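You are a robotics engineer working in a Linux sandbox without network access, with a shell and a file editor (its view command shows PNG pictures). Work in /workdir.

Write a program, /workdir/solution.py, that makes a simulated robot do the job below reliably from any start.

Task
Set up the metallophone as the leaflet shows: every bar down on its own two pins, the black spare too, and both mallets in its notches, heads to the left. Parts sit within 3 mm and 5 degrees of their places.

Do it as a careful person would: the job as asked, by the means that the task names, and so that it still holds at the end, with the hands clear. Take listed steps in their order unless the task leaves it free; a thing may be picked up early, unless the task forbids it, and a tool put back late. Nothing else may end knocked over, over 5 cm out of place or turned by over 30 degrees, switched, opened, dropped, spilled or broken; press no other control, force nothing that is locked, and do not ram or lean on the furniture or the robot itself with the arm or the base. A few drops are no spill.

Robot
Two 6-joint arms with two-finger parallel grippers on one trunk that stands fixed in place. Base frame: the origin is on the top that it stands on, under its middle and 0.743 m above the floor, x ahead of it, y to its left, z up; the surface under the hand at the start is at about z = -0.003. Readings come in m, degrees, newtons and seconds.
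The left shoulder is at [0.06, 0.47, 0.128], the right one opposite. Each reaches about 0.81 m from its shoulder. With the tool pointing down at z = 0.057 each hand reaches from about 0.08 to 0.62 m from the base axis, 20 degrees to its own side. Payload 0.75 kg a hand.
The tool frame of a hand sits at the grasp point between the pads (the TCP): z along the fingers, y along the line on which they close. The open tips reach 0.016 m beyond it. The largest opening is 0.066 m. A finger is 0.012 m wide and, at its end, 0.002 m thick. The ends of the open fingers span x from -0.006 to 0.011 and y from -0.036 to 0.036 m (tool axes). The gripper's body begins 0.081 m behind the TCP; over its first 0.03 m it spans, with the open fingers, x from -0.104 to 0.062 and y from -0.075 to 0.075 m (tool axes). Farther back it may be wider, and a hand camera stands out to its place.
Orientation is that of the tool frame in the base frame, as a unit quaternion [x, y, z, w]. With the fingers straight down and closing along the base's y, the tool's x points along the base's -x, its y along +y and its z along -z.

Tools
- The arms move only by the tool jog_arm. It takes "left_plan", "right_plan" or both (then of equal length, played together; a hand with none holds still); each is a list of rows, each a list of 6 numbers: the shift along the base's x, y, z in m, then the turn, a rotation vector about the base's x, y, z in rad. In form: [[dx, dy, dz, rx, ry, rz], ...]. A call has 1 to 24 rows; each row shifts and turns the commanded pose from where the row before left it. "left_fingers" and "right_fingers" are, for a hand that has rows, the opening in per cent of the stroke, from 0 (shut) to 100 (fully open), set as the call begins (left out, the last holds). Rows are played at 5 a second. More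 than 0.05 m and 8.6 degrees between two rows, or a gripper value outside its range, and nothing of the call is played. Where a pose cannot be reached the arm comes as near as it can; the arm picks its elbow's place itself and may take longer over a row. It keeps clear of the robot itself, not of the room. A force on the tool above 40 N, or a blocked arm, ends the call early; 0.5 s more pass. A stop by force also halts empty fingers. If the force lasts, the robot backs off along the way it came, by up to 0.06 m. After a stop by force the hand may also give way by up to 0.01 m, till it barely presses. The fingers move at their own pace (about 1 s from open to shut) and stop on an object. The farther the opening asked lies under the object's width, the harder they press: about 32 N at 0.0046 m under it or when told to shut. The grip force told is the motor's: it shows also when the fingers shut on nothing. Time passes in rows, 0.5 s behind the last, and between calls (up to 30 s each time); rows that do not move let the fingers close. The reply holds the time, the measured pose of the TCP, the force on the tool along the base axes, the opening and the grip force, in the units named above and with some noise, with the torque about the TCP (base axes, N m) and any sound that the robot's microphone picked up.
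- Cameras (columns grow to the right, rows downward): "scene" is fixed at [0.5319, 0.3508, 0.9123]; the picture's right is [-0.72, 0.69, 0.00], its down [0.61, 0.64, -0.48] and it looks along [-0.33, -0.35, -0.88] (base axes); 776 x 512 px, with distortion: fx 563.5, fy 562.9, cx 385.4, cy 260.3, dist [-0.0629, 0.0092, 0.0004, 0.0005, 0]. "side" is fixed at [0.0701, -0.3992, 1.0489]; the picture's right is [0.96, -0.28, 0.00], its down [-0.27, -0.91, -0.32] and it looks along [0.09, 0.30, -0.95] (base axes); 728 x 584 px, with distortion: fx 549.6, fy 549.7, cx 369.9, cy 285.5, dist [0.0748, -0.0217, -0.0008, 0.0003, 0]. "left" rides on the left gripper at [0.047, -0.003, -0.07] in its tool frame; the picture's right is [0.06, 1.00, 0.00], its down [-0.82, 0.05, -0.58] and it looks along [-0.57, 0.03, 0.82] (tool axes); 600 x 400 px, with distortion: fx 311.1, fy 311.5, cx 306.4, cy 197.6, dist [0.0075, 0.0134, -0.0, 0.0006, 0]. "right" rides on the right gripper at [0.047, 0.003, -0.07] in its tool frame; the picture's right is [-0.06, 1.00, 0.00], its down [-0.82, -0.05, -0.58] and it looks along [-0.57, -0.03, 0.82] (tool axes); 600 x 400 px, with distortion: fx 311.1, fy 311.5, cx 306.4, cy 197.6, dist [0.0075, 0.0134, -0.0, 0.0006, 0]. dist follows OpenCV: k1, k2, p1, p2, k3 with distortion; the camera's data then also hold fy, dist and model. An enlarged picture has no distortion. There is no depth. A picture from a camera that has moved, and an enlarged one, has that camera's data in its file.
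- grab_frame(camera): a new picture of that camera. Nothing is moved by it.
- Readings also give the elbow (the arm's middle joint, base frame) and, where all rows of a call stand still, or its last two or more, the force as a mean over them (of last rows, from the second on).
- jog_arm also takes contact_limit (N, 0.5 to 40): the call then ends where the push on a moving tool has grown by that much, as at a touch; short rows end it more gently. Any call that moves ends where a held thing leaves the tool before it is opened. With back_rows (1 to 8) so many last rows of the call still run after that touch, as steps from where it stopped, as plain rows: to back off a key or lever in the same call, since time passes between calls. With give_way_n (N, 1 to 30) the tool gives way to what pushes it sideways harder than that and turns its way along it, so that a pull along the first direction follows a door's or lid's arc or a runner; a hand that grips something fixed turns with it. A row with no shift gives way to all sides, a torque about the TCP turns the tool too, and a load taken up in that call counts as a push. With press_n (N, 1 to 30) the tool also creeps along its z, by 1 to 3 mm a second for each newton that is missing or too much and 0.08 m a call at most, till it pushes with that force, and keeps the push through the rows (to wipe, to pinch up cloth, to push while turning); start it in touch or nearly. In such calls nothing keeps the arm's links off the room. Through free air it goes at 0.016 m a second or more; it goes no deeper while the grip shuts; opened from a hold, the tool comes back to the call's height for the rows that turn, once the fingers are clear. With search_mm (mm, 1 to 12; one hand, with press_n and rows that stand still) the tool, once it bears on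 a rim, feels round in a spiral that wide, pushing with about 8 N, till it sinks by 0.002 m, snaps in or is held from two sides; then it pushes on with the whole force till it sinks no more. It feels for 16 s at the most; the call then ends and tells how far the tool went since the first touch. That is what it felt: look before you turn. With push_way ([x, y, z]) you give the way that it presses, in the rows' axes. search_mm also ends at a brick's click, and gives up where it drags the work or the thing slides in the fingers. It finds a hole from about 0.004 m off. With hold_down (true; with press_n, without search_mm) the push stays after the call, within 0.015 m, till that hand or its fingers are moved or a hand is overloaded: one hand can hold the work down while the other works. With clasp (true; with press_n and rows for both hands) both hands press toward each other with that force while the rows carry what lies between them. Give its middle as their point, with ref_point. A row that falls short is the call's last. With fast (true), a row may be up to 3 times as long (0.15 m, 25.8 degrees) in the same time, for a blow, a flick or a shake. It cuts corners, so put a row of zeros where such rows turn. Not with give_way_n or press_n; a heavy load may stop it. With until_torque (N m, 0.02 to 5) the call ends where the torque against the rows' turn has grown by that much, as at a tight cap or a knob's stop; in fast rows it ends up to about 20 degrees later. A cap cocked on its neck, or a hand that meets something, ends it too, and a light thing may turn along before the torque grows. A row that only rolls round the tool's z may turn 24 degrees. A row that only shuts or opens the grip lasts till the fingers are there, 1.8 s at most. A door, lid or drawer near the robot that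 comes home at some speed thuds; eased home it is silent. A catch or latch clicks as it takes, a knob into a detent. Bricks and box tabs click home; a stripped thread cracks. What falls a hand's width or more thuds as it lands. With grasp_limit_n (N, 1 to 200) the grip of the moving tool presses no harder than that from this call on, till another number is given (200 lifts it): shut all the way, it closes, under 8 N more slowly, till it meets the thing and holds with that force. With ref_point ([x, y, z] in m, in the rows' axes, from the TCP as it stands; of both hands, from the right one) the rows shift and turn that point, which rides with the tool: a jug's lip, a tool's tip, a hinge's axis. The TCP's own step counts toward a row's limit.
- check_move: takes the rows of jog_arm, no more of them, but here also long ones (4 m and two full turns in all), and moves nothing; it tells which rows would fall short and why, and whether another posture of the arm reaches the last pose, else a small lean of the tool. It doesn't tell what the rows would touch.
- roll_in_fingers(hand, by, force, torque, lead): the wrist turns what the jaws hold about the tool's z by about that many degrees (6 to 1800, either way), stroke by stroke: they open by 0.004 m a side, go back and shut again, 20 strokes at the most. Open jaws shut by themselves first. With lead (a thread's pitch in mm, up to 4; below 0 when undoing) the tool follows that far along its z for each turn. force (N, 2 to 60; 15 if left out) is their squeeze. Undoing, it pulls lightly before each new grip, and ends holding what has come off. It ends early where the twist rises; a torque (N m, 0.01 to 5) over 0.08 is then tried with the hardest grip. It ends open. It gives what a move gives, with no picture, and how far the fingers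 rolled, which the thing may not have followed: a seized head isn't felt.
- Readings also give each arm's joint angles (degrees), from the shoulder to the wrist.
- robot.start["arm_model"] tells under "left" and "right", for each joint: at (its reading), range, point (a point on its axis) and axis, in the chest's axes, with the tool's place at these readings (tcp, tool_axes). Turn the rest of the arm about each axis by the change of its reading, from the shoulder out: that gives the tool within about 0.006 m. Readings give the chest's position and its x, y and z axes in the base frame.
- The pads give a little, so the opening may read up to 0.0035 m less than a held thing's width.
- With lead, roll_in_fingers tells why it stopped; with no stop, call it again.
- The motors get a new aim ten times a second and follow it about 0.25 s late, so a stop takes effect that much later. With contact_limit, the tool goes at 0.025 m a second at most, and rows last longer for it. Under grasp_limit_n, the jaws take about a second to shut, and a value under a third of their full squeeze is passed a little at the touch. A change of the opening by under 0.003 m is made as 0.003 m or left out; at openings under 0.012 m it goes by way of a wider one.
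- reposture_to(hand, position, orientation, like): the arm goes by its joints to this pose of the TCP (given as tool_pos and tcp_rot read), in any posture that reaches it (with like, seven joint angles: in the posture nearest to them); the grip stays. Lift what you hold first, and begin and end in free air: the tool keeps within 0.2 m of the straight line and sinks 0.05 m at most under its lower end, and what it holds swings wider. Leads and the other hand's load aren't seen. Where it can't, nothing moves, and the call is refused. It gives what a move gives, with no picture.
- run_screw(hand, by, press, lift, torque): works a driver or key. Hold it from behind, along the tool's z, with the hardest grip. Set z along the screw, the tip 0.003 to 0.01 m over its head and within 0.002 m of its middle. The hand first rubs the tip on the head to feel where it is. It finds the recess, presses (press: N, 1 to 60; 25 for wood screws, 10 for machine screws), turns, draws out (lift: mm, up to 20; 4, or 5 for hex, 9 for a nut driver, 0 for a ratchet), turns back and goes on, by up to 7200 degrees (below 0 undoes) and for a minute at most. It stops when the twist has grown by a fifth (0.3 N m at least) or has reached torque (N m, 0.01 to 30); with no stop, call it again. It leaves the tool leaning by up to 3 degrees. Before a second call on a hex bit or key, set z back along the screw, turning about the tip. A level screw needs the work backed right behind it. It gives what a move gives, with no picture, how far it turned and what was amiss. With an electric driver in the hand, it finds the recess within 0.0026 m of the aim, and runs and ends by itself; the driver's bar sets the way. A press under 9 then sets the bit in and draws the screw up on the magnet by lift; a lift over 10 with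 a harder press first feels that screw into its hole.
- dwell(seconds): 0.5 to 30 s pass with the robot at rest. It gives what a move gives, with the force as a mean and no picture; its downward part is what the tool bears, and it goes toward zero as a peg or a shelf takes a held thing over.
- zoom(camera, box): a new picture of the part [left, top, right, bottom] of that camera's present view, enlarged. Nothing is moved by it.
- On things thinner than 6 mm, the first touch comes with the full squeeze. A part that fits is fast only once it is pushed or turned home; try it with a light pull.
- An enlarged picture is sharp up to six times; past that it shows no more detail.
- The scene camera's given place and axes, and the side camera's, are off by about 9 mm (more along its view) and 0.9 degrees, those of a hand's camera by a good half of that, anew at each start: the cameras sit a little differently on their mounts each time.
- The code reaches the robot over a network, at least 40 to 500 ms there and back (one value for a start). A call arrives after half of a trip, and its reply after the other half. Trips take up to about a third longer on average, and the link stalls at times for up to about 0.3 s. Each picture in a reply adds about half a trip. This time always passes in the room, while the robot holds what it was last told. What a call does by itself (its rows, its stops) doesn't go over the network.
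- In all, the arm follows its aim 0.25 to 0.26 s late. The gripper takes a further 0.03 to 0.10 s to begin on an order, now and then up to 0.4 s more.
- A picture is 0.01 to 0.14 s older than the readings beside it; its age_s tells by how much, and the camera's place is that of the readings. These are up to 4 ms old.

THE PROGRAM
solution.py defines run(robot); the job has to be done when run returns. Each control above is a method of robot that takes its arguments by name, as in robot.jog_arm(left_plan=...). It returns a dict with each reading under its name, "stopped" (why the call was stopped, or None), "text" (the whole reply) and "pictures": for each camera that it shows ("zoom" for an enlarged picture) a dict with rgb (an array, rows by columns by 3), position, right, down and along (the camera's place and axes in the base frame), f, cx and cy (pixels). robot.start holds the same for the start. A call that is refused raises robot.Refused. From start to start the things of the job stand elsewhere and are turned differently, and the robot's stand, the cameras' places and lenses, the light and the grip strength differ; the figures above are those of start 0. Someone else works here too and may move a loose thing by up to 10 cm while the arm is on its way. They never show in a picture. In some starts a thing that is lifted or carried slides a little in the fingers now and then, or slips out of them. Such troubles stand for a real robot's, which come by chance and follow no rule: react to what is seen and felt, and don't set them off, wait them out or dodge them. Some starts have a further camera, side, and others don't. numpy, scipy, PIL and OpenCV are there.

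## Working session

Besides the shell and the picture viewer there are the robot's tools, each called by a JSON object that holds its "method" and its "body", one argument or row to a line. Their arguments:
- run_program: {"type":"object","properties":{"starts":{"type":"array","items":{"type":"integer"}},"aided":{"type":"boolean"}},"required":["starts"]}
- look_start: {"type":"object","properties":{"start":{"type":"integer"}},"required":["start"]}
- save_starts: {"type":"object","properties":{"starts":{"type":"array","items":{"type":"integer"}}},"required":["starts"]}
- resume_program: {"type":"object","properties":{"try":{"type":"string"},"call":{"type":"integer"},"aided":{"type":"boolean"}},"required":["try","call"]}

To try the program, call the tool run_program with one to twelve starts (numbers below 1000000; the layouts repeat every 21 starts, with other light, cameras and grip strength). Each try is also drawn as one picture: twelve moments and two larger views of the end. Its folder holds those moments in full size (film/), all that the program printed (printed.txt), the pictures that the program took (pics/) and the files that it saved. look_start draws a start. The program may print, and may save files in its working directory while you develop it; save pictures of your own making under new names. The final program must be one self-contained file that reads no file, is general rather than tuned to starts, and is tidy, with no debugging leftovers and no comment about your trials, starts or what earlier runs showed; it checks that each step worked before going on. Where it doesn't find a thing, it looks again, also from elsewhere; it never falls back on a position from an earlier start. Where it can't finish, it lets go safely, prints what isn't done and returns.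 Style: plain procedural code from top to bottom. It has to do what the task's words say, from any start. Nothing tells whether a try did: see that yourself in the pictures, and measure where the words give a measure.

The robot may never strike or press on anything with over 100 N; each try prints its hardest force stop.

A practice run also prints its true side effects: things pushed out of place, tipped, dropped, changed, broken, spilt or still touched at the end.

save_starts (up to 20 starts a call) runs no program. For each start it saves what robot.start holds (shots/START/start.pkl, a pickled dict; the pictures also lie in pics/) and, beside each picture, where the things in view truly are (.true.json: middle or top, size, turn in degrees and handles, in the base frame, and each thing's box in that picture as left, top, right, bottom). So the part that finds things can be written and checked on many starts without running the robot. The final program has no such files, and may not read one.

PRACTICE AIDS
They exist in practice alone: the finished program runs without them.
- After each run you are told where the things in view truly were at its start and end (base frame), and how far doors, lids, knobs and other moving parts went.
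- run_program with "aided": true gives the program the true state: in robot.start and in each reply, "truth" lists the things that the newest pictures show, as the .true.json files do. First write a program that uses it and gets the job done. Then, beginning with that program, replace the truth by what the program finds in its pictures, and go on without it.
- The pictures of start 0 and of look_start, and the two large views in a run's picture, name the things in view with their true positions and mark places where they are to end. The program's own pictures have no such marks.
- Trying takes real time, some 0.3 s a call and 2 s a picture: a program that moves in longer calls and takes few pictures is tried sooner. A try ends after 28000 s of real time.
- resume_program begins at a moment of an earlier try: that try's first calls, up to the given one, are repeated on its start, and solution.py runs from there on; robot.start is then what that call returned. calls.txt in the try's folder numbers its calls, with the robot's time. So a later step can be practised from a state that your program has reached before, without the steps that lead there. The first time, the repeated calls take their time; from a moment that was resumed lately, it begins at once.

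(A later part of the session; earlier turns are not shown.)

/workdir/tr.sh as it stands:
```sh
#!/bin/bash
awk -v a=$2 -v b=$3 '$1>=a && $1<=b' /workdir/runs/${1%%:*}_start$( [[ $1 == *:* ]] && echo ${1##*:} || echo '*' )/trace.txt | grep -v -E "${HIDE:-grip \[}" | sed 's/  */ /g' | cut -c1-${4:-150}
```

```bash
cd /workdir && HIDE="spot|worth|fit#" ./tr.sh 040:43 470 540 170; echo; HIDE="spot|worth" ./tr.sh 040:44 146 157 170
```

```text
 470 1045.5 misfit 0.47 [0.1 0.2]
 470 1045.5 seat? short blue bar True [-0.2 0.1 -0.5 0.4 0.1 -0.2]
 470 1045.5 seat? short green bar True [-1. 1.1 -0.1 -0.9 1.1 -0. ]
 470 1045.5 seat? short teal bar True [-0.1 -0.9 -0.1 -0.1 -0.9 -0.1]
 470 1045.5 at [207.9 162.2 45.2] yaw 101.4 tilt 0.3 roll -0 SEATED
 470 1045.5 advance ======== first mallet
 470 1045.5 search
 471 1050.3 travel l [327.9 437.1 220. ] left [0.5 1.1 1.8] [-0.4 -0.5 0.6] w 65.3
 472 1050.3 plan right cost 2.4 way 1 place 126 open 27 lean 12 seat
 472 1050.3 inspect
 473 1056.8 travel r [ 487.4 -108.1 103.7] left [0.9 2.3 0.1] [0.3 0.4 0.9] w 65.7
 474 1056.8 misfit 295.58 [-9.4 -9.4]
 474 1056.8 seat? first mallet False [ 121.7 58.9 -7.2 113.7 -260.8 0.2]
 474 1056.8 at [456.3 68.5 18.5] yaw -170.9 tilt 2.7 roll -0 
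 474 1056.8 plan right cost 2.1 way 1 place 126 open 27 lean 12 seat
 474 1056.8 grasp
 475 1058.9 travel r [473.6 -53.1 103.5] left [-1.3 0.7 -3.7] [0.2 0.2 0.3] w 65.7
 477 1063.9 down r [473.5 -52.2 55.3] left [ 1.9 -2.3 3.4] [ 0.3 0.3 -0. ] w 26.7
 478 1063.9 tip [ -3.9 126.1 18.5] True
 479 1066.5 go r [472.9 -55.7 35. ] left [-1.6 0.7 -0.3] [-0.1 -0.2 -0.4] w 26.7
 480 1066.5 tip [ 0.6 124.4 -4.8] True
 482 1070.7 go r [471. -55. 53.1] left [-0.7 -0.5 0.5] [-0.7 0.6 0. ] w 5.3
 483 1072.2 go r [470.3 -55.5 113.7] left [0.2 0.7 1.4] [ 0.4 -0.2 0.5] w 5.3
 483 1072.2 deliver
 485 1083.1 travel r [334.5 37.2 108.8] left [-4.5 -0. 11.1] [ 0.6 0.3 -0.5] w 5.3
 486 1083.1 grip [ -1.8 123.9 -7.4] w 5.3
 486 1083.1 seat_load
 487 1088.3 down r [335.2 35.6 47.4] left [ 3. -0.8 -3. ] [ 0.1 -0. -0.2] w 5.3
 488 1088.3 grip [ -1.6 124.3 -8.9] w 5.3
 488 1088.3 misfit 3.87 [ 7.5 12.6]
 489 1092.7 down r [335.7 36.6 46.2] left [ 1.4 -0.5 3.7] [ 0.4 0.1 -0.2] w 5.3
 490 1092.7 grip [ -1.8 123.8 -10.5] w 5.3
 490 1092.7 misfit 1.51 [13. 19.8]
 491 1097.2 down r [336.1 36.7 44.7] left [-0.3 1.1 3.1] [0.3 0. 0.1] w 5.3
 492 1097.2 grip [ -3.3 122.5 -13.8] w 5.3
 492 1097.2 misfit 2.62 [10.9 24.7]
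 493 1102.1 down r [336.1 36.7 41.1] left [ 4.3 -1.4 6.8] [ 1.1 -0. -0.2] w 5.3
 494 1102.1 grip [ -3.2 120.6 -18.3] w 5.3
 494 1102.1 misfit 5.14 [12.6 30.8]
 494 1102.1 SETBACK the right arm is at the end of its reach
 494 1102.1 advance ======== first mallet
 494 1102.1 deliver
 495 1105.3 go r [337.7 29.5 111.6] left [ -5. 0.6 -10.4] [-0.9 0.9 0.7] w 5.3
 496 1107.2 travel r [334.5 37.2 130.9] left [ 2.5 -0.5 1. ] [ 0.4 -0.1 -0.5] w 5.3
 497 1107.2 grip [ -3.5 121.7 -14.3] w 5.3
 497 1107.2 seat_load
 498 1113.2 down r [336.1 37.1 40.5] left [1.2 1.7 6. ] [ 0.8 -0.4 -0.2] w 5.3
 499 1113.2 grip [ -3.2 120. -18.6] w 5.3
 499 1113.2 misfit 5.94 [14.5 31.3]
 499 1113.2 SETBACK the right arm is at the end of its reach
 499 1113.2 advance ======== first mallet
 499 1113.2 put_back
 500 1116.9 go r [330.3 20.4 110.1] left [-1.4 -2.3 -7.5] [-1. 0.5 0.2] w 5.3
 502 1127.8 travel r [472.9 -54.7 144.9] left [ 1.6 0. 17.8] [ 0.9 -0.2 -0.4] w 5.3
 503 1132.6 down r [471. -55. 44.1] left [ 3.9 1.1 -5.5] [-0.4 -0.2 -0. ] w 5.3
 504 1135.2 go r [471. -55. 32.1] left [1.9 1.4 7. ] [ 0.8 -0.5 0. ] w 5.3
 504 1135.2 let_go
 506 1138.8 go r [468.8 -54.1 55.7] left [-2.1 -1.3 -8.5] [-1.2 1. 0.5] w 26.4
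 507 1140.2 go r [466.7 -55.4 103.6] left [ 1.8 2.2 -1.7] [ 0.3 -0.2 0.1] w 26.4
 507 1140.2 search
 508 1144.6 travel r [ 328.1 -437.1 220. ] left [-3.6 -2.7 1.2] [-0.4 0.6 -0.9] w 66.0
 509 1144.6 plan right cost 3.5 way 1 place 104 open 12 lean 12 seat
 509 1144.6 inspect
 510 1151.3 travel r [ 492.2 -104.4 103.7] left [1.4 2.1 1.5] [ 0.6 -0. -0.1] w 66.0
 511 1151.3 misfit 295.70 [-9.4 -9.4]
 511 1151.3 seat? first mallet False [ 120.9 59.1 1.4 113.1 -260.6 8.4]
 511 1151.3 at [455.5 68.6 27.2] yaw -170.8 tilt 2.5 roll -0 
 511 1151.3 plan right cost 3.0 way 1 place 104 open 12 lean 24 seat
 511 1151.3 grasp
 512 1153.8 travel r [467.3 -31.8 102.5] left [-1.3 1. 0.3] [0.3 0.5 0.4] w 66.0
 514 1159.0 down r [467.2 -30.9 62.1] left [ 1.8 -1.8 1.3] [0.2 0.1 0.2] w 11.6
 515 1159.0 tip [ -4.9 104.5 18. ] True
 516 1163.2 down r [466.7 -32.7 61.4] left [-0.8 0. -1.1] [-0.3 -0. -0.2] w 11.6
 517 1163.2 tip [ -2.2 103.6 15.4] True
 518 1166.5 go r [466.5 -33.9 35.3] left [ 0. -0.8 -1.4] [-0.2 0.1 -0. ] w 11.6
 519 1166.5 tip [ -1.7 104.9 -10.1] True
 521 1170.5 go r [466.5 -34.9 54.8] left [-0.6 -0.9 1.1] [-0.1 0.3 -0.2] w 5.0
 522 1172.0 go r [465.9 -35.8 106.1] left [ 0.2 0.6 -1.1] [ 0.2 -0.2 -0.1] w 5.0
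 522 1172.0 deliver
 524 1182.4 travel r [341.9 16.3 106.3] left [-7.3 -0.2 13.1] [ 0.1 0.2 -0. ] w 5.0
 525 1182.4 grip [ -3.9 106. -8.2] w 5.0
 525 1182.4 seat_load
 526 1187.4 down r [339.4 17.1 45.7] left [2.1 4.1 0.4] [ 0.3 -0. 0. ] w 5.0
 527 1187.4 grip [ -3.6 105.7 -8.2] w 5.0
 527 1187.4 misfit 2.92 [13. 13.6]
 528 1191.7 down r [339.7 16.7 45.9] left [-1.5 0.2 -0.5] [-0.2 0.1 0.2] w 5.0
 529 1191.7 grip [ -3.5 105.6 -8.1] w 5.0
 529 1191.7 misfit 2.24 [11.3 10.7]
 530 1196.0 down r [339.7 16.7 46. ] left [ 0.4 -0.4 0.4] [-0.1 -0.2 -0.2] w 5.0
 531 1196.0 grip [ -3.4 105.4 -8.2] w 5.0
 531 1196.0 misfit 0.57 [11.9 12.5]
 532 1198.9 go r [339.8 16.6 34.5] left [0.8 0.5 1.9] [-0.2 0. -0. ] w 5.3
 533 1198.9 grip [ -3.6 104.9 -8.6] w 5.3
 533 1198.9 misfit 1.67 [0.4 3.5]
 534 1201.0 go r [340.8 17.5 33.1] left [ 0. -0.1 2.6] [-0.1 0. 0. ] w 5.3
 534 1201.0 slip_in True
 534 1201.0 let_go
 536 1204.6 go r [339.7 18.2 52.7] left [-1.4 -0.5 -1. ] [-0.2 0.4 0.4] w 11.2
 537 1206.0 go r [338.3 17.7 103.6] left [0.9 1. 0.8] [-0.1 0.1 -0.1] w 11.2
 537 1206.0 inspect
 538 1207.8 travel r [321.3 71.9 103.5] left [ 0.1 -0.5 -1.4] [ 0. -0.2 -0.1] w 65.7
 539 1207.8 misfit 1.63 [0.7 3.5]
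 539 1207.8 seat? first mallet True [ 0.5 1. -0. -0.4 1. -0. ]
 539 1207.8 at [362.8 -82. 27.3] yaw 12.3 tilt -0.0 roll 0 SEATED
 539 1207.8 advance ======== second mallet
 539 1207.8 plan right cost 2.1 way 1 place 104 open 20 lean 12 seat
 539 1207.8 inspect

 146 320.9 fit#120 frame sup 0.77 n 287 off 0.2 [ 0.1 -0. 0.5] [ 0.1 -0. -0.1] 
 146 320.9 fit#121 frame sup 0.43 n 172 off 2.3 [-0.7 2. 4.4] [-0.1 -0. -0. ] 
 146 320.9 fit#122 frame sup 0.56 n 197 off 2.8 [-1.5 -2.8 -5.1] [-0.1 0. 0. ] 
 146 320.9 misfit 0.92 [1.1 1. ]
 146 320.9 fit#123 yellow sup 0.97 n 158 off 1.1 [-0.1 -0.8 0.5] [ 0.5 -0.2 0.3] 1.0 1.0 0.9
 146 320.9 seat? long yellow bar True [ 0.1 -0.8 0.1 -0.4 -0.8 0.8]
 146 320.9 fit#124 red sup 0.80 n 113 off 0.3 [-0. 0. -0.] [ 0. 0. -0.1] 0.8 1.0 0.8
 146 320.9 seat? long red bar True [-0.6 0.9 -0.1 -1. 0.9 0. ]
 146 320.9 fit#125 orange sup 1.00 n 163 off 1.6 [-1.3 -0.7 -0. ] [0.1 0. 0.3] 1.0 1.0 1.0
 146 320.9 seat? long orange bar True [-1. -0.7 -0.1 -1.1 -0.7 0. ]
 146 320.9 at [272.4 153.1 46. ] yaw -76.4 tilt 0.5 roll -0 SEATED
 146 320.9 advance ======== long green bar
 146 320.9 plan right cost 7.1 way -1 place -18 open 40 lean 0 RELAY
 146 320.9 inspect
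 148 337.9 travel l [327.9 437.2 220. ] left [-1.5 1.3 -0.5] [-0.1 0.8 -0. ] w 66.1
 149 341.9 travel r [ 330. -361.4 104. ] left [ 1.8 -0.6 2.7] [ 0.5 -0.1 -0.1] w 65.8
 150 341.9 misfit 499.71 [-27.5 -27.5]
 150 341.9 fit#126 green sup 0.98 n 143 off 0.9 [ 1.4 3.1 -3.9] [-0.2 0.3 -0.4] 1.0 0.9 1.0
 150 341.9 fit#127 green sup 0.96 n 112 off 1.9 [ 2.6 4.8 -6.8] [ 1.2 -0.8 -2.2] 1.0 0.9 0.9
 150 341.9 fit#128 red sup 0.96 n 137 off 1.3 [-1.1 3. -5.6] [ 1.1 0.6 -1.5] 1.0 1.0 0.8
 150 341.9 seat? long green bar False [498.4 -15.9 -31.3 429.2 -52.2 -31.6]
 150 341.9 at [ 352.7 -332.4 14.1] yaw -21.4 tilt -0.2 roll -0 
 150 341.9 plan right cost 8.8 way -1 place -30 open 40 lean 30 seat
 150 341.9 grasp
 151 345.0 travel r [ 340.5 -363.7 103.1] left [-1. -0.9 1.8] [-0.1 -0.7 0.6] w 65.8
 153 349.6 down r [ 340.5 -363.6 44.4] left [ 0.1 1.1 -0.5] [-0.1 -0. 0.4] w 39.9
 154 349.6 fit#129 green sup 0.98 n 190 off 1.6 [-2.6 2.2 0. ] [0.3 0.1 0.5] 1.0 0.9 1.0
 154 349.6 tip [ 2. -28.9 14.5] True
 155 351.9 go r [ 339.2 -360.8 25.3] left [1.6 0.3 5.6] [ 0.3 -0.5 0.2] w 40.3
 156 351.9 fit#130 green sup 1.00 n 208 off 1.1 [0.8 2.5 0.3] [0.1 0.1 0.3] 1.0 1.0 1.0
 156 351.9 tip [ 0.4 -29.2 1.2] True
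 156 351.9 SETBACK the fingers did not get down beside the long green bar
 156 351.9 advance ======== long green bar
 156 351.9 plan right cost 8.5 way -1 place -18 open 25 lean 0 RELAY
 156 351.9 inspect
 157 359.1 go r [ 340.7 -360.4 103. ] left [-3.8 -1.1 -3.4] [-0.4 0.3 0.1] w 39.9
```

```bash
cd /workdir && HIDE="spot|worth" ./tr.sh 040:45 44 66 170; echo; HIDE="spot|worth" ./tr.sh 040:46 508 540 170; echo; HIDE="spot|worth|fit#" ./tr.sh 040:47 14 50 170
```

```text
 44 115.5 fit#46 frame sup 0.85 n 350 off 0.2 [ 0.1 -0.5 0.1] [-0. 0. 0.] 
 44 115.5 fit#47 frame sup 0.48 n 187 off 3.2 [2.6 1.1 4.4] [-0.9 -0.3 0.5] 
 44 115.5 fit#48 frame sup 0.67 n 286 off 5.3 [-1.3 0.2 -3.7] [ 2.6 0.4 -0.3] 
 44 115.5 misfit 1.41 [0.6 0.6]
 44 115.5 fit#49 black sup 0.91 n 131 off 1.2 [-0.8 0.1 -0.7] [ 0.1 -0.2 0.2] 0.9 1.0 0.8
 44 115.5 seat? spare black bar True [-0.7 0.1 -0.8 -0.9 0.1 -0.7]
 44 115.5 at [148. 115.3 24.4] yaw 0.7 tilt 0.1 roll 0 SEATED
 44 115.5 advance ======== long red bar
 44 115.5 plan left cost 6.3 way 1 place 18 open 40 lean 0 RELAY
 44 115.5 inspect
 45 128.0 travel l [411.5 398.8 104. ] left [ 3.5 2.6 -1.3] [0.1 0.1 0.1] w 65.5
 46 128.0 misfit 619.52 [-27.5 -27.5]
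 46 128.0 fit#50 red sup 0.99 n 177 off 0.6 [0.9 0.6 0.9] [-0.5 0.1 0.5] 1.0 1.0 0.9
 46 128.0 fit#51 teal sup 0.94 n 118 off 1.1 [-2.4 -4.4 -6.5] [-3.8 -0.5 0.3] 1.0 0.7 0.9
 46 128.0 fit#52 orange sup 0.98 n 137 off 1.0 [ 1.9 -1.9 -1.6] [-1.8 -0.9 -0.9] 1.0 0.9 1.0
 46 128.0 seat? long red bar False [ 453.1 -165.6 -26.2 546. -241.2 -27. ]
 46 128.0 at [427.1 343.4 18.9] yaw 12.3 tilt -0.5 roll 0 
 46 128.0 plan left cost 6.2 way 1 place 18 open 40 lean 0 RELAY
 46 128.0 grasp
 47 136.8 travel l [423.8 358.6 104. ] left [-0.6 0.3 -0.9] [ 0. 0.1 -0.1] w 65.5
 49 142.5 down l [423.7 358.8 49.2] left [2.3 0.9 0.3] [-0.2 -0.4 -0.2] w 40.6
 50 142.5 fit#53 red sup 0.97 n 228 off 1.0 [ 1.7 -0.5 -1.3] [ 0.3 -0. 0. ] 1.0 1.0 0.8
 50 142.5 tip [ 1. 18.8 16.2] True
 51 146.8 go l [425.5 358.4 29. ] left [ 0.7 1.6 -1.2] [0. 0.1 0.2] w 40.6
 52 146.8 fit#54 red sup 0.96 n 270 off 0.3 [ 0.4 -0.2 -0.5] [-0.1 -0.1 0.1] 1.0 1.0 0.8
 52 146.8 tip [ 0.8 19.6 -4.6] True
 54 152.4 go l [426. 360.3 48.4] left [-1.6 -0.3 1.4] [-0.2 -0. 0.1] w 18.7
 55 154.3 go l [424.4 360.1 104. ] left [-1.1 -0. -0.3] [-0. 0. 0.1] w 18.7
 55 154.3 deliver
 56 158.5 travel l [321.3 28.9 104. ] left [ 0.6 -0.4 -2.5] [ 0.6 -0.2 -0.4] w 18.7
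 57 158.5 fit#55 red sup 0.87 n 217 off 0.9 [-0.1 0.2 -0.9] [-0.1 -0. -0.3] 1.0 0.1 0.9
 57 158.5 fit#56 red sup 0.91 n 226 off 0.6 [-0.2 0.2 -0.9] [-0.2 -0.2 -0.4] 1.0 0.2 0.9
 57 158.5 fit#57 red sup 0.85 n 213 off 0.6 [-0.2 0.2 -1.2] [ 0.5 0.8 -0.3] 0.9 0.1 0.9
 57 158.5 SETBACK the long red bar is not seen in the fingers
 57 158.5 advance ======== long red bar
 57 158.5 deliver
 58 162.1 travel l [321.3 28.9 104. ] left [ 0.3 -1.2 -3. ] [ 0.3 -0.1 0. ] w 18.7
 59 162.1 fit#58 red sup 0.91 n 227 off 0.9 [-0.1 0.2 -0.9] [-0.2 -0. -0.3] 1.0 0.1 1.0
 59 162.1 fit#59 red sup 0.91 n 227 off 0.6 [-0.1 0.2 -0.9] [-0.3 -0.2 -0.3] 1.0 0.1 1.0
 59 162.1 fit#60 red sup 0.89 n 222 off 0.6 [-0.1 0.2 -0.9] [-0.2 -1.3 -0.3] 1.0 0.1 0.9
 59 162.1 SETBACK the long red bar is not seen in the fingers
 59 162.1 advance ======== long red bar
 59 162.1 put_back
 60 167.9 travel l [427.4 358.3 104. ] left [-3.3 3. 6.2] [-0.5 -0.2 0.2] w 18.7
 61 172.1 down l [426.1 360.3 39.3] left [ 0.9 -2. 1.6] [-0.4 -0.3 0.1] w 18.7
 62 175.4 go l [426.1 360.3 27.3] left [ 0.7 -0.7 0.1] [ 0. -0.2 -0.2] w 18.7
 62 175.4 let_go
 64 179.8 go l [425. 359.9 46.9] left [1.5 0.1 2.8] [-0. -0.4 -0.1] w 39.8
 65 181.7 go l [426.5 360. 104. ] left [-0.5 -0.1 -0.2] [0.1 0. 0.4] w 39.8
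 65 181.7 search
 66 185.7 travel l [328.2 437. 220. ] left [ 1.3 2.9 -0.4] [-0. -0.5 0.1] w 65.9

 508 1202.6 fit#368 frame sup 0.85 n 169 off 0.8 [-0.5 2.1 -0.5] [-0. -0.2 0. ] 
 508 1202.6 fit#369 frame sup 0.63 n 133 off 1.6 [-0.3 -0.9 -0.3] [ 0.6 0.1 -0. ] 
 508 1202.6 fit#370 frame sup 0.63 n 116 off 1.6 [0.7 0.8 1.1] [-0.5 -0.2 0. ] 
 508 1202.6 misfit 0.33 [-0.4 1.1]
 508 1202.6 fit#371 ball sup 0.90 n 43 off 0.8 [ 0.3 2.7 -0.2] [ 0.1 -0. -0. ] 0.9 1.0
 508 1202.6 seat? first mallet True [ 0.3 2.7 -0.1 0.4 2.7 0. ]
 508 1202.6 at [ 432. -155.4 27.2] yaw 12.5 tilt 0.1 roll 0 SEATED
 508 1202.6 advance ======== second mallet
 508 1202.6 plan right cost 4.3 way 1 place 126 open 27 lean 26 seat
 508 1202.6 inspect
 510 1214.0 travel r [ 552.8 -107.6 102.8] left [-0.2 -0.8 2.4] [-0. 1.1 -0.4] w 65.9
 511 1214.0 misfit 219.03 [-9.2 1. ]
 511 1214.0 fit#372 ball sup 0.86 n 39 off 0.8 [ 1.3 3.9 -1.1] [2.8 0. 0.4] 1.0 0.7
 511 1214.0 fit#373 ball sup 0.85 n 40 off 0.7 [-0.2 -2.9 -5.7] [ 2.1 -0. -0.2] 1.0 0.6
 511 1214.0 fit#374 ball sup 0.75 n 35 off 0.5 [3.4 1.7 2. ] [-1.1 -0. 2.6] 1.0 0.4
 511 1214.0 fit#375 ball sup 0.73 n 32 off 0.4 [ 0.3 1. -2.4] [1.8 0. 0. ] 0.6 0.8
 511 1214.0 fit#376 ball sup 0.80 n 34 off 0.5 [ 0.8 0.1 -2.9] [ 1.9 -0. 0. ] 0.8 0.8
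 511 1214.0 fit#377 ball sup 0.71 n 33 off 1.1 [-0.2 -5.9 -7.9] [2.8 0. 0.5] 0.8 0.6
 511 1214.0 fit#378 ball sup 0.49 n 24 off 0.8 [-1.7 -0.2 -4.6] [ 3.5 0. -0.3] 0.3 0.8
 511 1214.0 seat? second mallet False [ 127.8 124. -10.8 96.3 -192.7 -2.9]
 511 1214.0 at [552.3 66.4 14.8] yaw -178.9 tilt 2.8 roll -0 
 511 1214.0 plan right cost 3.8 way 1 place 126 open 27 lean 26 seat
 511 1214.0 grasp
 512 1217.0 travel r [550.3 -58.4 102.8] left [-2.1 2.2 -3.3] [-0.5 -0.1 0.7] w 65.9
 514 1222.6 down r [550.2 -57.3 51.7] left [ 0.9 -1.1 -1.9] [-0.2 -0.1 -0.2] w 27.0
 515 1222.6 fit#379 ball sup 0.66 n 34 off 0.6 [-0.5 1.4 0.1] [ 0.1 0. -0.4] 0.6 0.7
 515 1222.6 tip [ -3.1 124.9 13.5] True
 516 1225.4 go r [550. -59.7 31.4] left [0.1 1.8 0.6] [0.1 0. 0.5] w 27.0
 517 1225.4 fit#380 ball sup 0.50 n 28 off 0.9 [-0.4 1.5 1.5] [ 0.1 -0. 0.3] 0.6 0.4
 517 1225.4 fit#381 ball sup 0.72 n 43 off 1.4 [ 0.9 10.5 4.4] [ 0.9 -0. -0.2] 1.0 0.4
 517 1225.4 tip [ -3.7 112.9 -10.4] True
 518 1228.7 go r [548.9 -69.7 38.2] left [0.1 0.8 1.2] [ 0.5 -0.2 -0.1] w 27.0
 519 1228.7 fit#382 ball sup 0.70 n 39 off 0.2 [-0.2 0. 0.2] [0.1 0. 0. ] 1.0 0.4
 519 1228.7 tip [ -1.7 124.3 -4.1] True
 521 1232.7 SETBACK the fingers did not get hold of the second mallet
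 521 1232.7 advance ======== second mallet
 521 1232.7 plan right cost 4.3 way 1 place 104 open 12 lean 26 seat
 521 1232.7 inspect
 522 1235.3 go r [548.2 -70.7 102.8] left [-0.3 0.2 0.1] [-0. 0.1 0.4] w 27.0
 523 1237.3 travel r [ 549.6 -115.5 102.8] left [ 2.5 -2.2 2. ] [ 0.4 -0.2 -0.6] w 65.9
 524 1237.3 misfit 223.30 [-4.8 6.1]
 524 1237.3 fit#383 ball sup 0.86 n 40 off 0.8 [-1.3 1.2 -2.7] [ 2.1 0. -0.8] 1.0 0.7
 524 1237.3 fit#384 ball sup 0.85 n 40 off 1.2 [-1.2 -7.7 -8.7] [ 1.9 -0. -0. ] 1.0 0.6
 524 1237.3 fit#385 ball sup 0.85 n 40 off 0.7 [-0. -4.6 -0.6] [ 2.1 -0. 0.7] 1.0 0.6
 524 1237.3 fit#386 ball sup 0.73 n 32 off 0.8 [-0.1 2.2 -1.9] [ 1.9 -0. -0.7] 0.8 0.6
 524 1237.3 fit#387 ball sup 0.72 n 30 off 0.4 [ 0.6 0.1 -3.1] [2.1 0. 0.2] 0.7 0.7
 524 1237.3 fit#388 ball sup 0.71 n 33 off 1.1 [-1. -6.6 -8.4] [ 2.4 -0. -0. ] 0.8 0.6
 524 1237.3 fit#389 ball sup 0.47 n 23 off 0.7 [ 0.9 0. -5.5] [ 4.2 -0. 0.4] 0.4 0.5
 524 1237.3 seat? second mallet False [ 127.5 119.8 -8.6 96.7 -197.1 -2.8]
 524 1237.3 at [552.6 62.4 17.5] yaw -178.6 tilt 2.1 roll -0 
 524 1237.3 plan right cost 4.4 way 1 place 104 open 12 lean 26 seat
 524 1237.3 grasp
 525 1240.5 travel r [550.7 -40.7 102.8] left [-2.8 2.5 -0.2] [-0. 0.1 0.5] w 65.9
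 527 1246.1 down r [550.7 -39.9 51.9] left [-0.5 -0. 1.9] [-0.3 -0.1 0.1] w 11.5
 528 1246.1 fit#390 ball sup 0.77 n 28 off 1.2 [ 1.3 0.8 -2. ] [ 0.6 -0. -0.3] 0.7 0.8
 528 1246.1 tip [ -3. 102.5 18.5] True
 529 1250.6 down r [548.9 -40.4 51. ] left [ 0.3 -1. 0.3] [-0.1 -0.1 0.1] w 11.5
 530 1250.6 fit#391 ball sup 0.74 n 34 off 0.5 [-0.2 1.4 0.7] [-0.1 0. 0. ] 0.7 0.8
 530 1250.6 tip [ -2. 102.6 15.5] True
 531 1254.4 go r [549.2 -43.1 25.9] left [-0.5 0.3 0.9] [-0.2 0.3 0. ] w 11.5
 532 1254.4 fit#392 ball sup 0.90 n 61 off 1.6 [0.1 4.8 3. ] [-0.8 0. -0.2] 1.0 0.7
 532 1254.4 tip [ -2. 98.2 -10.7] True
 534 1259.0 go r [549.9 -42.6 45.8] left [-1.6 0.1 0. ] [0. 0.7 0.1] w 5.0
 535 1260.6 go r [548.4 -42.5 105.4] left [ 0.3 -0.4 0.9] [ 0.1 -0.3 0.3] w 5.0
 535 1260.6 deliver
 537 1271.8 travel r [440.8 -50.3 103.8] left [-5.6 2.6 12.4] [ 0.4 0.3 -0.4] w 5.0
 538 1271.8 fit#393 ball sup 0.96 n 61 off 0.8 [0.2 0.9 1.8] [-1.2 -0. 0.3] 1.0 0.9
 538 1271.8 grip [ -4.9 97.2 -11.5] w 5.0
 538 1271.8 fit#394 frame sup 0.80 n 62 off 0.7 [ 0.5 -1.8 0.4] [-0. 0.2 -0.1] 
 538 1271.8 fit#395 frame sup 0.63 n 49 off 0.9 [-0.1 -2. -0.5] [-0.2 -0. 0.1] 
 538 1271.8 fit#396 frame sup 0.69 n 53 off 0.8 [-0.2 1.9 -0.4] [0.1 0. 0. ] 
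 538 1271.8 seat_load
 539 1277.4 down r [441. -56.8 42.8] left [ 1.2 -0.7 -8.1] [-0.3 0.5 0.4] w 5.0
 540 1277.4 fit#397 ball sup 0.95 n 60 off 0.5 [-0.3 0.1 -0. ] [-0. 0. -0.3] 1.0 0.8
 540 1277.4 grip [ -5.1 97.1 -11.4] w 5.0
 540 1277.4 fit#398 frame sup 0.92 n 14 off 1.3 [ 0.4 -2.6 -0.2] [ 0.1 -0.1 -0.2] 
 540 1277.4 misfit 1.87 [4.3 3.7]

 15 37.6 travel r [ 197.2 -178.2 130. ] left [-0.4 0.7 -3.1] [ 0.2 0.1 -0.2] w 65.9
 16 37.6 mount [-2.6 -0.1 4.4] offset [ 2.9 -3.2 2.7 1.4 1.5 1.6]
 16 37.6 plan left cost 5.1 way 1 place 12 open 40 lean 0 RELAY
 16 37.6 inspect
 17 47.7 travel r [ 328. -437.1 220. ] left [-3.3 0.9 3.2] [ 0.2 -0.7 0.1] w 65.9
 19 54.5 travel l [341.6 227.3 104. ] left [-1.2 0.9 -0.8] [-0. 0.4 0.1] w 65.9
 20 54.5 misfit 532.26 [-7.1 -7.1]
 20 54.5 seat? spare black bar False [ 92.9 -392.7 -12.4 86. -518.1 -13.1]
 20 54.5 at [337.9 199.9 12.3] yaw -23.5 tilt -0.7 roll -0 
 20 54.5 plan left cost 5.0 way 1 place 12 open 40 lean 0 RELAY
 20 54.5 grasp
 22 65.9 down l [341.8 209. 42.7] left [-0.5 -0.4 1. ] [ 0. -0.2 -0. ] w 40.0
 23 65.9 tip [ 1.2 10. 11.9] True
 24 69.2 go l [341.2 210.5 27. ] left [-0.6 0.1 0.3] [0. 0.2 0.1] w 40.0
 25 69.2 tip [-0.5 11.6 -5.1] True
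 27 74.3 !! stopped in row 8 (left hand): the held thing left the tool; the commanded pose is now the measured one []
 27 74.3 SETBACK the left arm was stopped: stopped in row 8 (left hand): the held thing left the tool; the commanded pose is now the measured one
 27 74.3 advance ======== spare black bar
 27 74.3 plan left cost 5.1 way 1 place 12 open 40 lean 0 RELAY
 27 74.3 inspect
 28 81.9 go l [339.4 211. 104. ] left [-0.5 0.3 -1.1] [ 0.2 0.5 -0.1] w 0.0
 29 83.9 travel l [344.3 222.4 104. ] left [ 0.9 -0.1 0.9] [-0.4 -0.6 0.1] w 65.9
 30 83.9 misfit 527.72 [-13.1 -13.1]
 30 83.9 seat? spare black bar False [ 94.7 -394.2 -12. 87.7 -519.6 -12.3]
 30 83.9 at [336.6 201.9 12.9] yaw -23.5 tilt -0.3 roll -0 
 30 83.9 plan left cost 5.0 way 1 place 12 open 40 lean 0 RELAY
 30 83.9 grasp
 32 96.3 down l [340.5 210.7 43.4] left [-0.6 -0.4 -0.9] [-0.1 -0.2 0.3] w 40.0
 33 96.3 tip [ 1. 9.8 11. ] True
 34 99.6 go l [339.9 212.6 27. ] left [-0.5 0.7 0.8] [-0.1 0.3 -0. ] w 40.0
 35 99.6 tip [-1. 11.9 -4.3] True
 37 104.2 go l [339.5 213.2 48.6] left [-1. 0.8 -0.5] [ 0.2 0.4 -0.1] w 18.9
 38 105.8 go l [338.4 214.1 104. ] left [-0. -0.5 -0.9] [-0.1 0.1 -0.2] w 18.9
 38 105.8 deliver
 39 108.8 travel l [213. 59.2 104. ] left [-0.3 1.3 0. ] [ 0.2 -0.2 0.4] w 18.9
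 40 108.8 grip [-0. 12.1 -3.9] w 18.9
 40 108.8 lay_down
 41 113.0 go l [201.3 48.3 56. ] left [ 0.6 -1.3 1.2] [-0.4 -0.5 0.4] w 18.9
 42 113.0 grip [-0.1 12. -3.8] w 18.9
 43 117.4 go l [201.3 48.3 26. ] left [-0.8 -0.6 1.7] [-0.1 0.2 0.2] w 18.9
 44 119.7 go l [201.3 48.3 26. ] left [-0.4 -1.1 1.8] [-0.2 0.2 -0.3] w 18.9
 45 122.1 go l [201.3 48.3 26. ] left [ 0. -1.2 1.8] [-0.3 -0.3 0.3] w 18.9
 46 124.5 go l [201.3 48.3 26. ] left [ 0.2 -1.2 1.8] [-0.6 0. -0.2] w 18.9
 47 126.9 go l [201.3 48.3 26. ] left [ 0.2 -1.1 1.8] [-0.5 -0.3 0.3] w 18.9
 47 126.9 let_go
 49 130.7 go l [203.7 46.5 49. ] left [ -0.4 7.8 -10.8] [2.1 0.7 0.3] w 31.9
 50 132.5 go l [203.3 54.3 104. ] left [ 0.5 0.1 -1. ] [-0. 0. 0.1] w 31.9
 50 132.5 advance ======== spare black bar
 50 132.5 plan right cost 1.3 way 1 place 12 open 40 lean 0 seat
 50 132.5 inspect
```

```bash
cd /workdir && ls runs | sed 's/_.*//' | sort | uniq -c | tr '\n' ' '; ls runs/040_start43; cat src/b_model.py | sed -n 1,131p
```

```text
      1 003       1 004       1 005       1 006       1 007       1 008       1 009       1 010       1 011       1 012       1 013       1 014       1 015       2 016       1 017       1 018       1 019       1 020       1 021       1 022       2 023       4 024       1 025       5 026       7 027       3 028       6 029       1 030       1 031       1 032       6 033       1 034       1 035       1 036       7 037       1 038       6 039      10 040 calls.txt
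film
film.png
log.pkl
pics
printed.txt
solution.py
trace.txt


# ---------------------------------------------------------------- shapes of the things (sizes in mm)

COLOURS = {'red': (175, 35, 38), 'orange': (215, 105, 35), 'yellow': (205, 165, 35), 'green': (45, 125, 50),
           'teal': (35, 135, 135), 'blue': (35, 65, 150), 'purple': (95, 45, 135), 'black': (38, 38, 38),
           'wood': (165, 120, 75), 'felt': (95, 35, 36), 'pin': (24, 24, 24), 'table': (195, 185, 160),
           'shade': (105, 80, 55), 'ball': (30, 70, 150), 'stick': (205, 160, 105)}
GLOSSY = ['red', 'orange', 'yellow', 'green', 'teal', 'blue', 'purple', 'black', 'ball']
SCALE = list(zip(GLOSSY, 'CDEFGAB'))
PITCH, LONGEST, SHORTER, BAR_LINE = 27.0, 172.0, 6.5, 27.0
BAR_WIDTH, BAR_THICK, HOLE, NODE = 20.0, 5.0, 3.0, 0.276
BOARD, FELT, PIN_HEIGHT = 10.0, 42.7, 15.0
SPARE_SEAT, SPARE_LENGTH = (112.0, 104.0, 22.6), 114.0
NOTCH_BLOCKS, NOTCH_LINE, NOTCH_APART, NOTCH_FLOOR, NOTCH_TOP = (-75.0, 85.0), -88.5, 15.5, 24.0, 31.3
HEAD, STICK, STICK_END, HEAD_SEAT = 10.7, 3.35, 233.0, -110.0
FINGER = np.array([(13.5, 14.4, -13.4), (7.4, 1.9, 16.1), (7.4, 0.2, 16.1), (-2.3, 0.05, 15.8), (-15.8, 3.8, -21.4)]) * MM


def solid(kind, centre, half, colour, trust=1.0, slant=0.0, taper=1.0):
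    """A box, an upright rod, a lying stick, a ball or a hole; trust is the weight of its edges in a fit."""
    A = np.diag(np.asarray(half, float) * MM)
    A[1, 0] = slant * A[0, 0]
    if kind == 'stick':
        kind, A = 'rod', A[:, [2, 0, 1]]
    return SimpleNamespace(kind=kind, c=np.asarray(centre, float) * MM, A=A, colour=colour, trust=trust, taper=taper)


def block(x, y, half_x, half_y, foot, top, colour, trust, slant=0.0):
    return solid('box', (x, y, (foot + top) / 2), (half_x, half_y, (top - foot) / 2), colour, trust, slant)


def placed(shape, T, trust=1.0):
    return [SimpleNamespace(**{**vars(s), 'c': moved(T, s.c), 'A': T[:3, :3] @ s.A, 'trust': s.trust * trust}) for s in shape]


def distance_to(shape, points):
    """How far points are from the nearest solid of a shape; below 0 inside one."""
    best = np.full(points.shape[:-1], 1.0)
    for s in shape:
        if s.kind != 'hole':
            B = np.linalg.inv(s.A)
            beyond = (np.abs((points - s.c) @ B.T) - 1) / norm(B)
            best = np.minimum(best, norm(beyond.clip(0)) + beyond.max(-1).clip(None, 0))
    return best


def bar_shape(colour, length):
    """A bar about its middle: x across it, y along it and toward the top of its letter."""
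    half = np.array((BAR_WIDTH, length, BAR_THICK)) / 2
    holes = [solid('hole', (0, side * NODE * length, half[2]), (HOLE, HOLE, 2 * half[2]), colour, 2.5) for side in (-1, 1)]
    return [solid('box', (0, 0, 0), half, colour)] + holes


def mallet_shape():
    """A mallet about the middle of its head, the stick along y."""
    return [solid('ball', (0, 0, 0), (HEAD, HEAD, HEAD), 'ball', 2.0),
            solid('stick', (0, (STICK_END + HEAD) / 2, 0), (STICK, (STICK_END - HEAD) / 2, STICK), 'stick', 0.15)]


def pin_shape(x, y, foot):
    return [solid('rod', (x, y, foot + 5.75), (1.8, 1.8, 5.75), 'pin'),
            solid('rod', (x, y, foot + PIN_HEIGHT - 1.75), (1.8, 1.8, 1.75), 'pin', taper=0.45)]


def frame_shape():
    """The frame over the middle of its foot: x from the long bars to the short ones, y away from the player."""
    parts = [block(0, 0, 189.7, 117.7, 0, BOARD, 'wood', 0.4)]
    for side in (-1, 1):
        y, slant = BAR_LINE + side * NODE * (LONGEST - 6 * SHORTER), -side * NODE * SHORTER / PITCH
        parts += [block(0, y, 180, 6, BOARD, FELT - 2.7, 'wood', 0, slant),
                  block(0, y, 180, 4.85, FELT - 2.7, FELT, 'felt', 1, slant),
                  block(side * 176, BAR_LINE, 5, 36.7 - side * 11.7, BOARD, 38, 'wood', 0)]
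        for x in PITCH * np.arange(-6, 7):
            parts += pin_shape(x, y + slant * x, FELT)
        x, y, top = np.add(SPARE_SEAT, (side * NODE * SPARE_LENGTH, 0, 0))
        parts += [block(x, y, 5.7, 9.7, BOARD, top, 'felt', 0.7)] + pin_shape(x, y, top)
    for x in NOTCH_BLOCKS:
        parts.append(block(x, NOTCH_LINE, 4.85, 28.25, BOARD, NOTCH_FLOOR, 'wood', 0.5))
        for y, half in ((0, 11.25), (-24.2, 4.05), (24.2, 4.05)):
            parts.append(block(x, NOTCH_LINE + y, 4.85, half, NOTCH_FLOOR, NOTCH_TOP, 'wood', 0.5))
    return parts


def finger_outline(width):
    """The edges by which the hand's camera sees the two fingers, in the tool's axes."""
    parts = []
    for side in (-1, 1):
        points = (FINGER + (0, width / 2, 0)) * (1, side, 1)
        for a, b, out in zip(points, points[1:], ((1, 0, 1), (1, 0, 1), (0, -side, 0), (0, -side, 0))):
            A = np.array([out, np.cross(out, b - a), (b - a) / 2]).T
            parts.append(SimpleNamespace(kind='line', c=(a + b) / 2, A=A, colour='pin', trust=1.0, taper=1.0))
    return parts


def on_axis(*places):
    return np.array([(0, y, 0) for y in places]) * MM


def make_part(name, seat, **facts):
    """A part lies along its y. Its keys are the points that must meet the seat, which takes it from the height entry.

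    play is how far across and along a seated part may seem to be from the middle of its seat; sinks is how far it may
    sink into the pads of the fingers.
    """
    return SimpleNamespace(name=name, seat=seat, T=None, score=0.0, rest=None, ruled_out=[], missed=[], goes=0,
                           strayed_from=None, face_down=False, turnings=0, **facts)


def make_bar(name, colour, letter, length, seat, yaw):
    return make_part(name, flat(*np.add(seat, (0, 0, BAR_THICK / 2)) * MM, yaw), is_bar=True, colour=colour, letter=letter,
                     length=length * MM, width=BAR_WIDTH * MM, thick=BAR_THICK * MM, belly=BAR_THICK / 2 * MM,
                     shape=bar_shape(colour, length), play=(2.6 * MM, 2.6 * MM), sinks=2.2 * MM,
                     ends=on_axis(-length / 2, length / 2), keys=on_axis(-NODE * length, NODE * length), entry=PIN_HEIGHT * MM)


def make_mallet(name, side):
    seat = flat(*np.array((HEAD_SEAT, NOTCH_LINE + side * NOTCH_APART, NOTCH_FLOOR + STICK)) * MM, -np.pi / 2)
    return make_part(name, seat, is_bar=False, colour='ball', width=2 * STICK * MM, thick=2 * STICK * MM, belly=HEAD * MM,
                     shape=mallet_shape(), play=(2.7 * MM, 0.02), sinks=5 * MM, ends=on_axis(-HEAD, STICK_END),
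                     keys=on_axis(*np.subtract(NOTCH_BLOCKS, HEAD_SEAT)), entry=(NOTCH_TOP - NOTCH_FLOOR) * MM)


def leaflet_steps():
    """The parts in the leaflet's order, each with its seat in the frame's axes."""
    parts = [make_bar('spare black bar', 'black', 'F#', SPARE_LENGTH, SPARE_SEAT, -np.pi / 2)]
    for k in range(13):
        colour, letter = SCALE[k % 7]
        name = ('long ' if k < 7 else 'short ') + colour + ' bar'
        parts.append(make_bar(name, colour, letter, LONGEST - k * SHORTER, ((k - 6) * PITCH, BAR_LINE, FELT + 0.3), 0.0))
    return parts + [make_mallet('first mallet', 1), make_mallet('second mallet', -1)]
```

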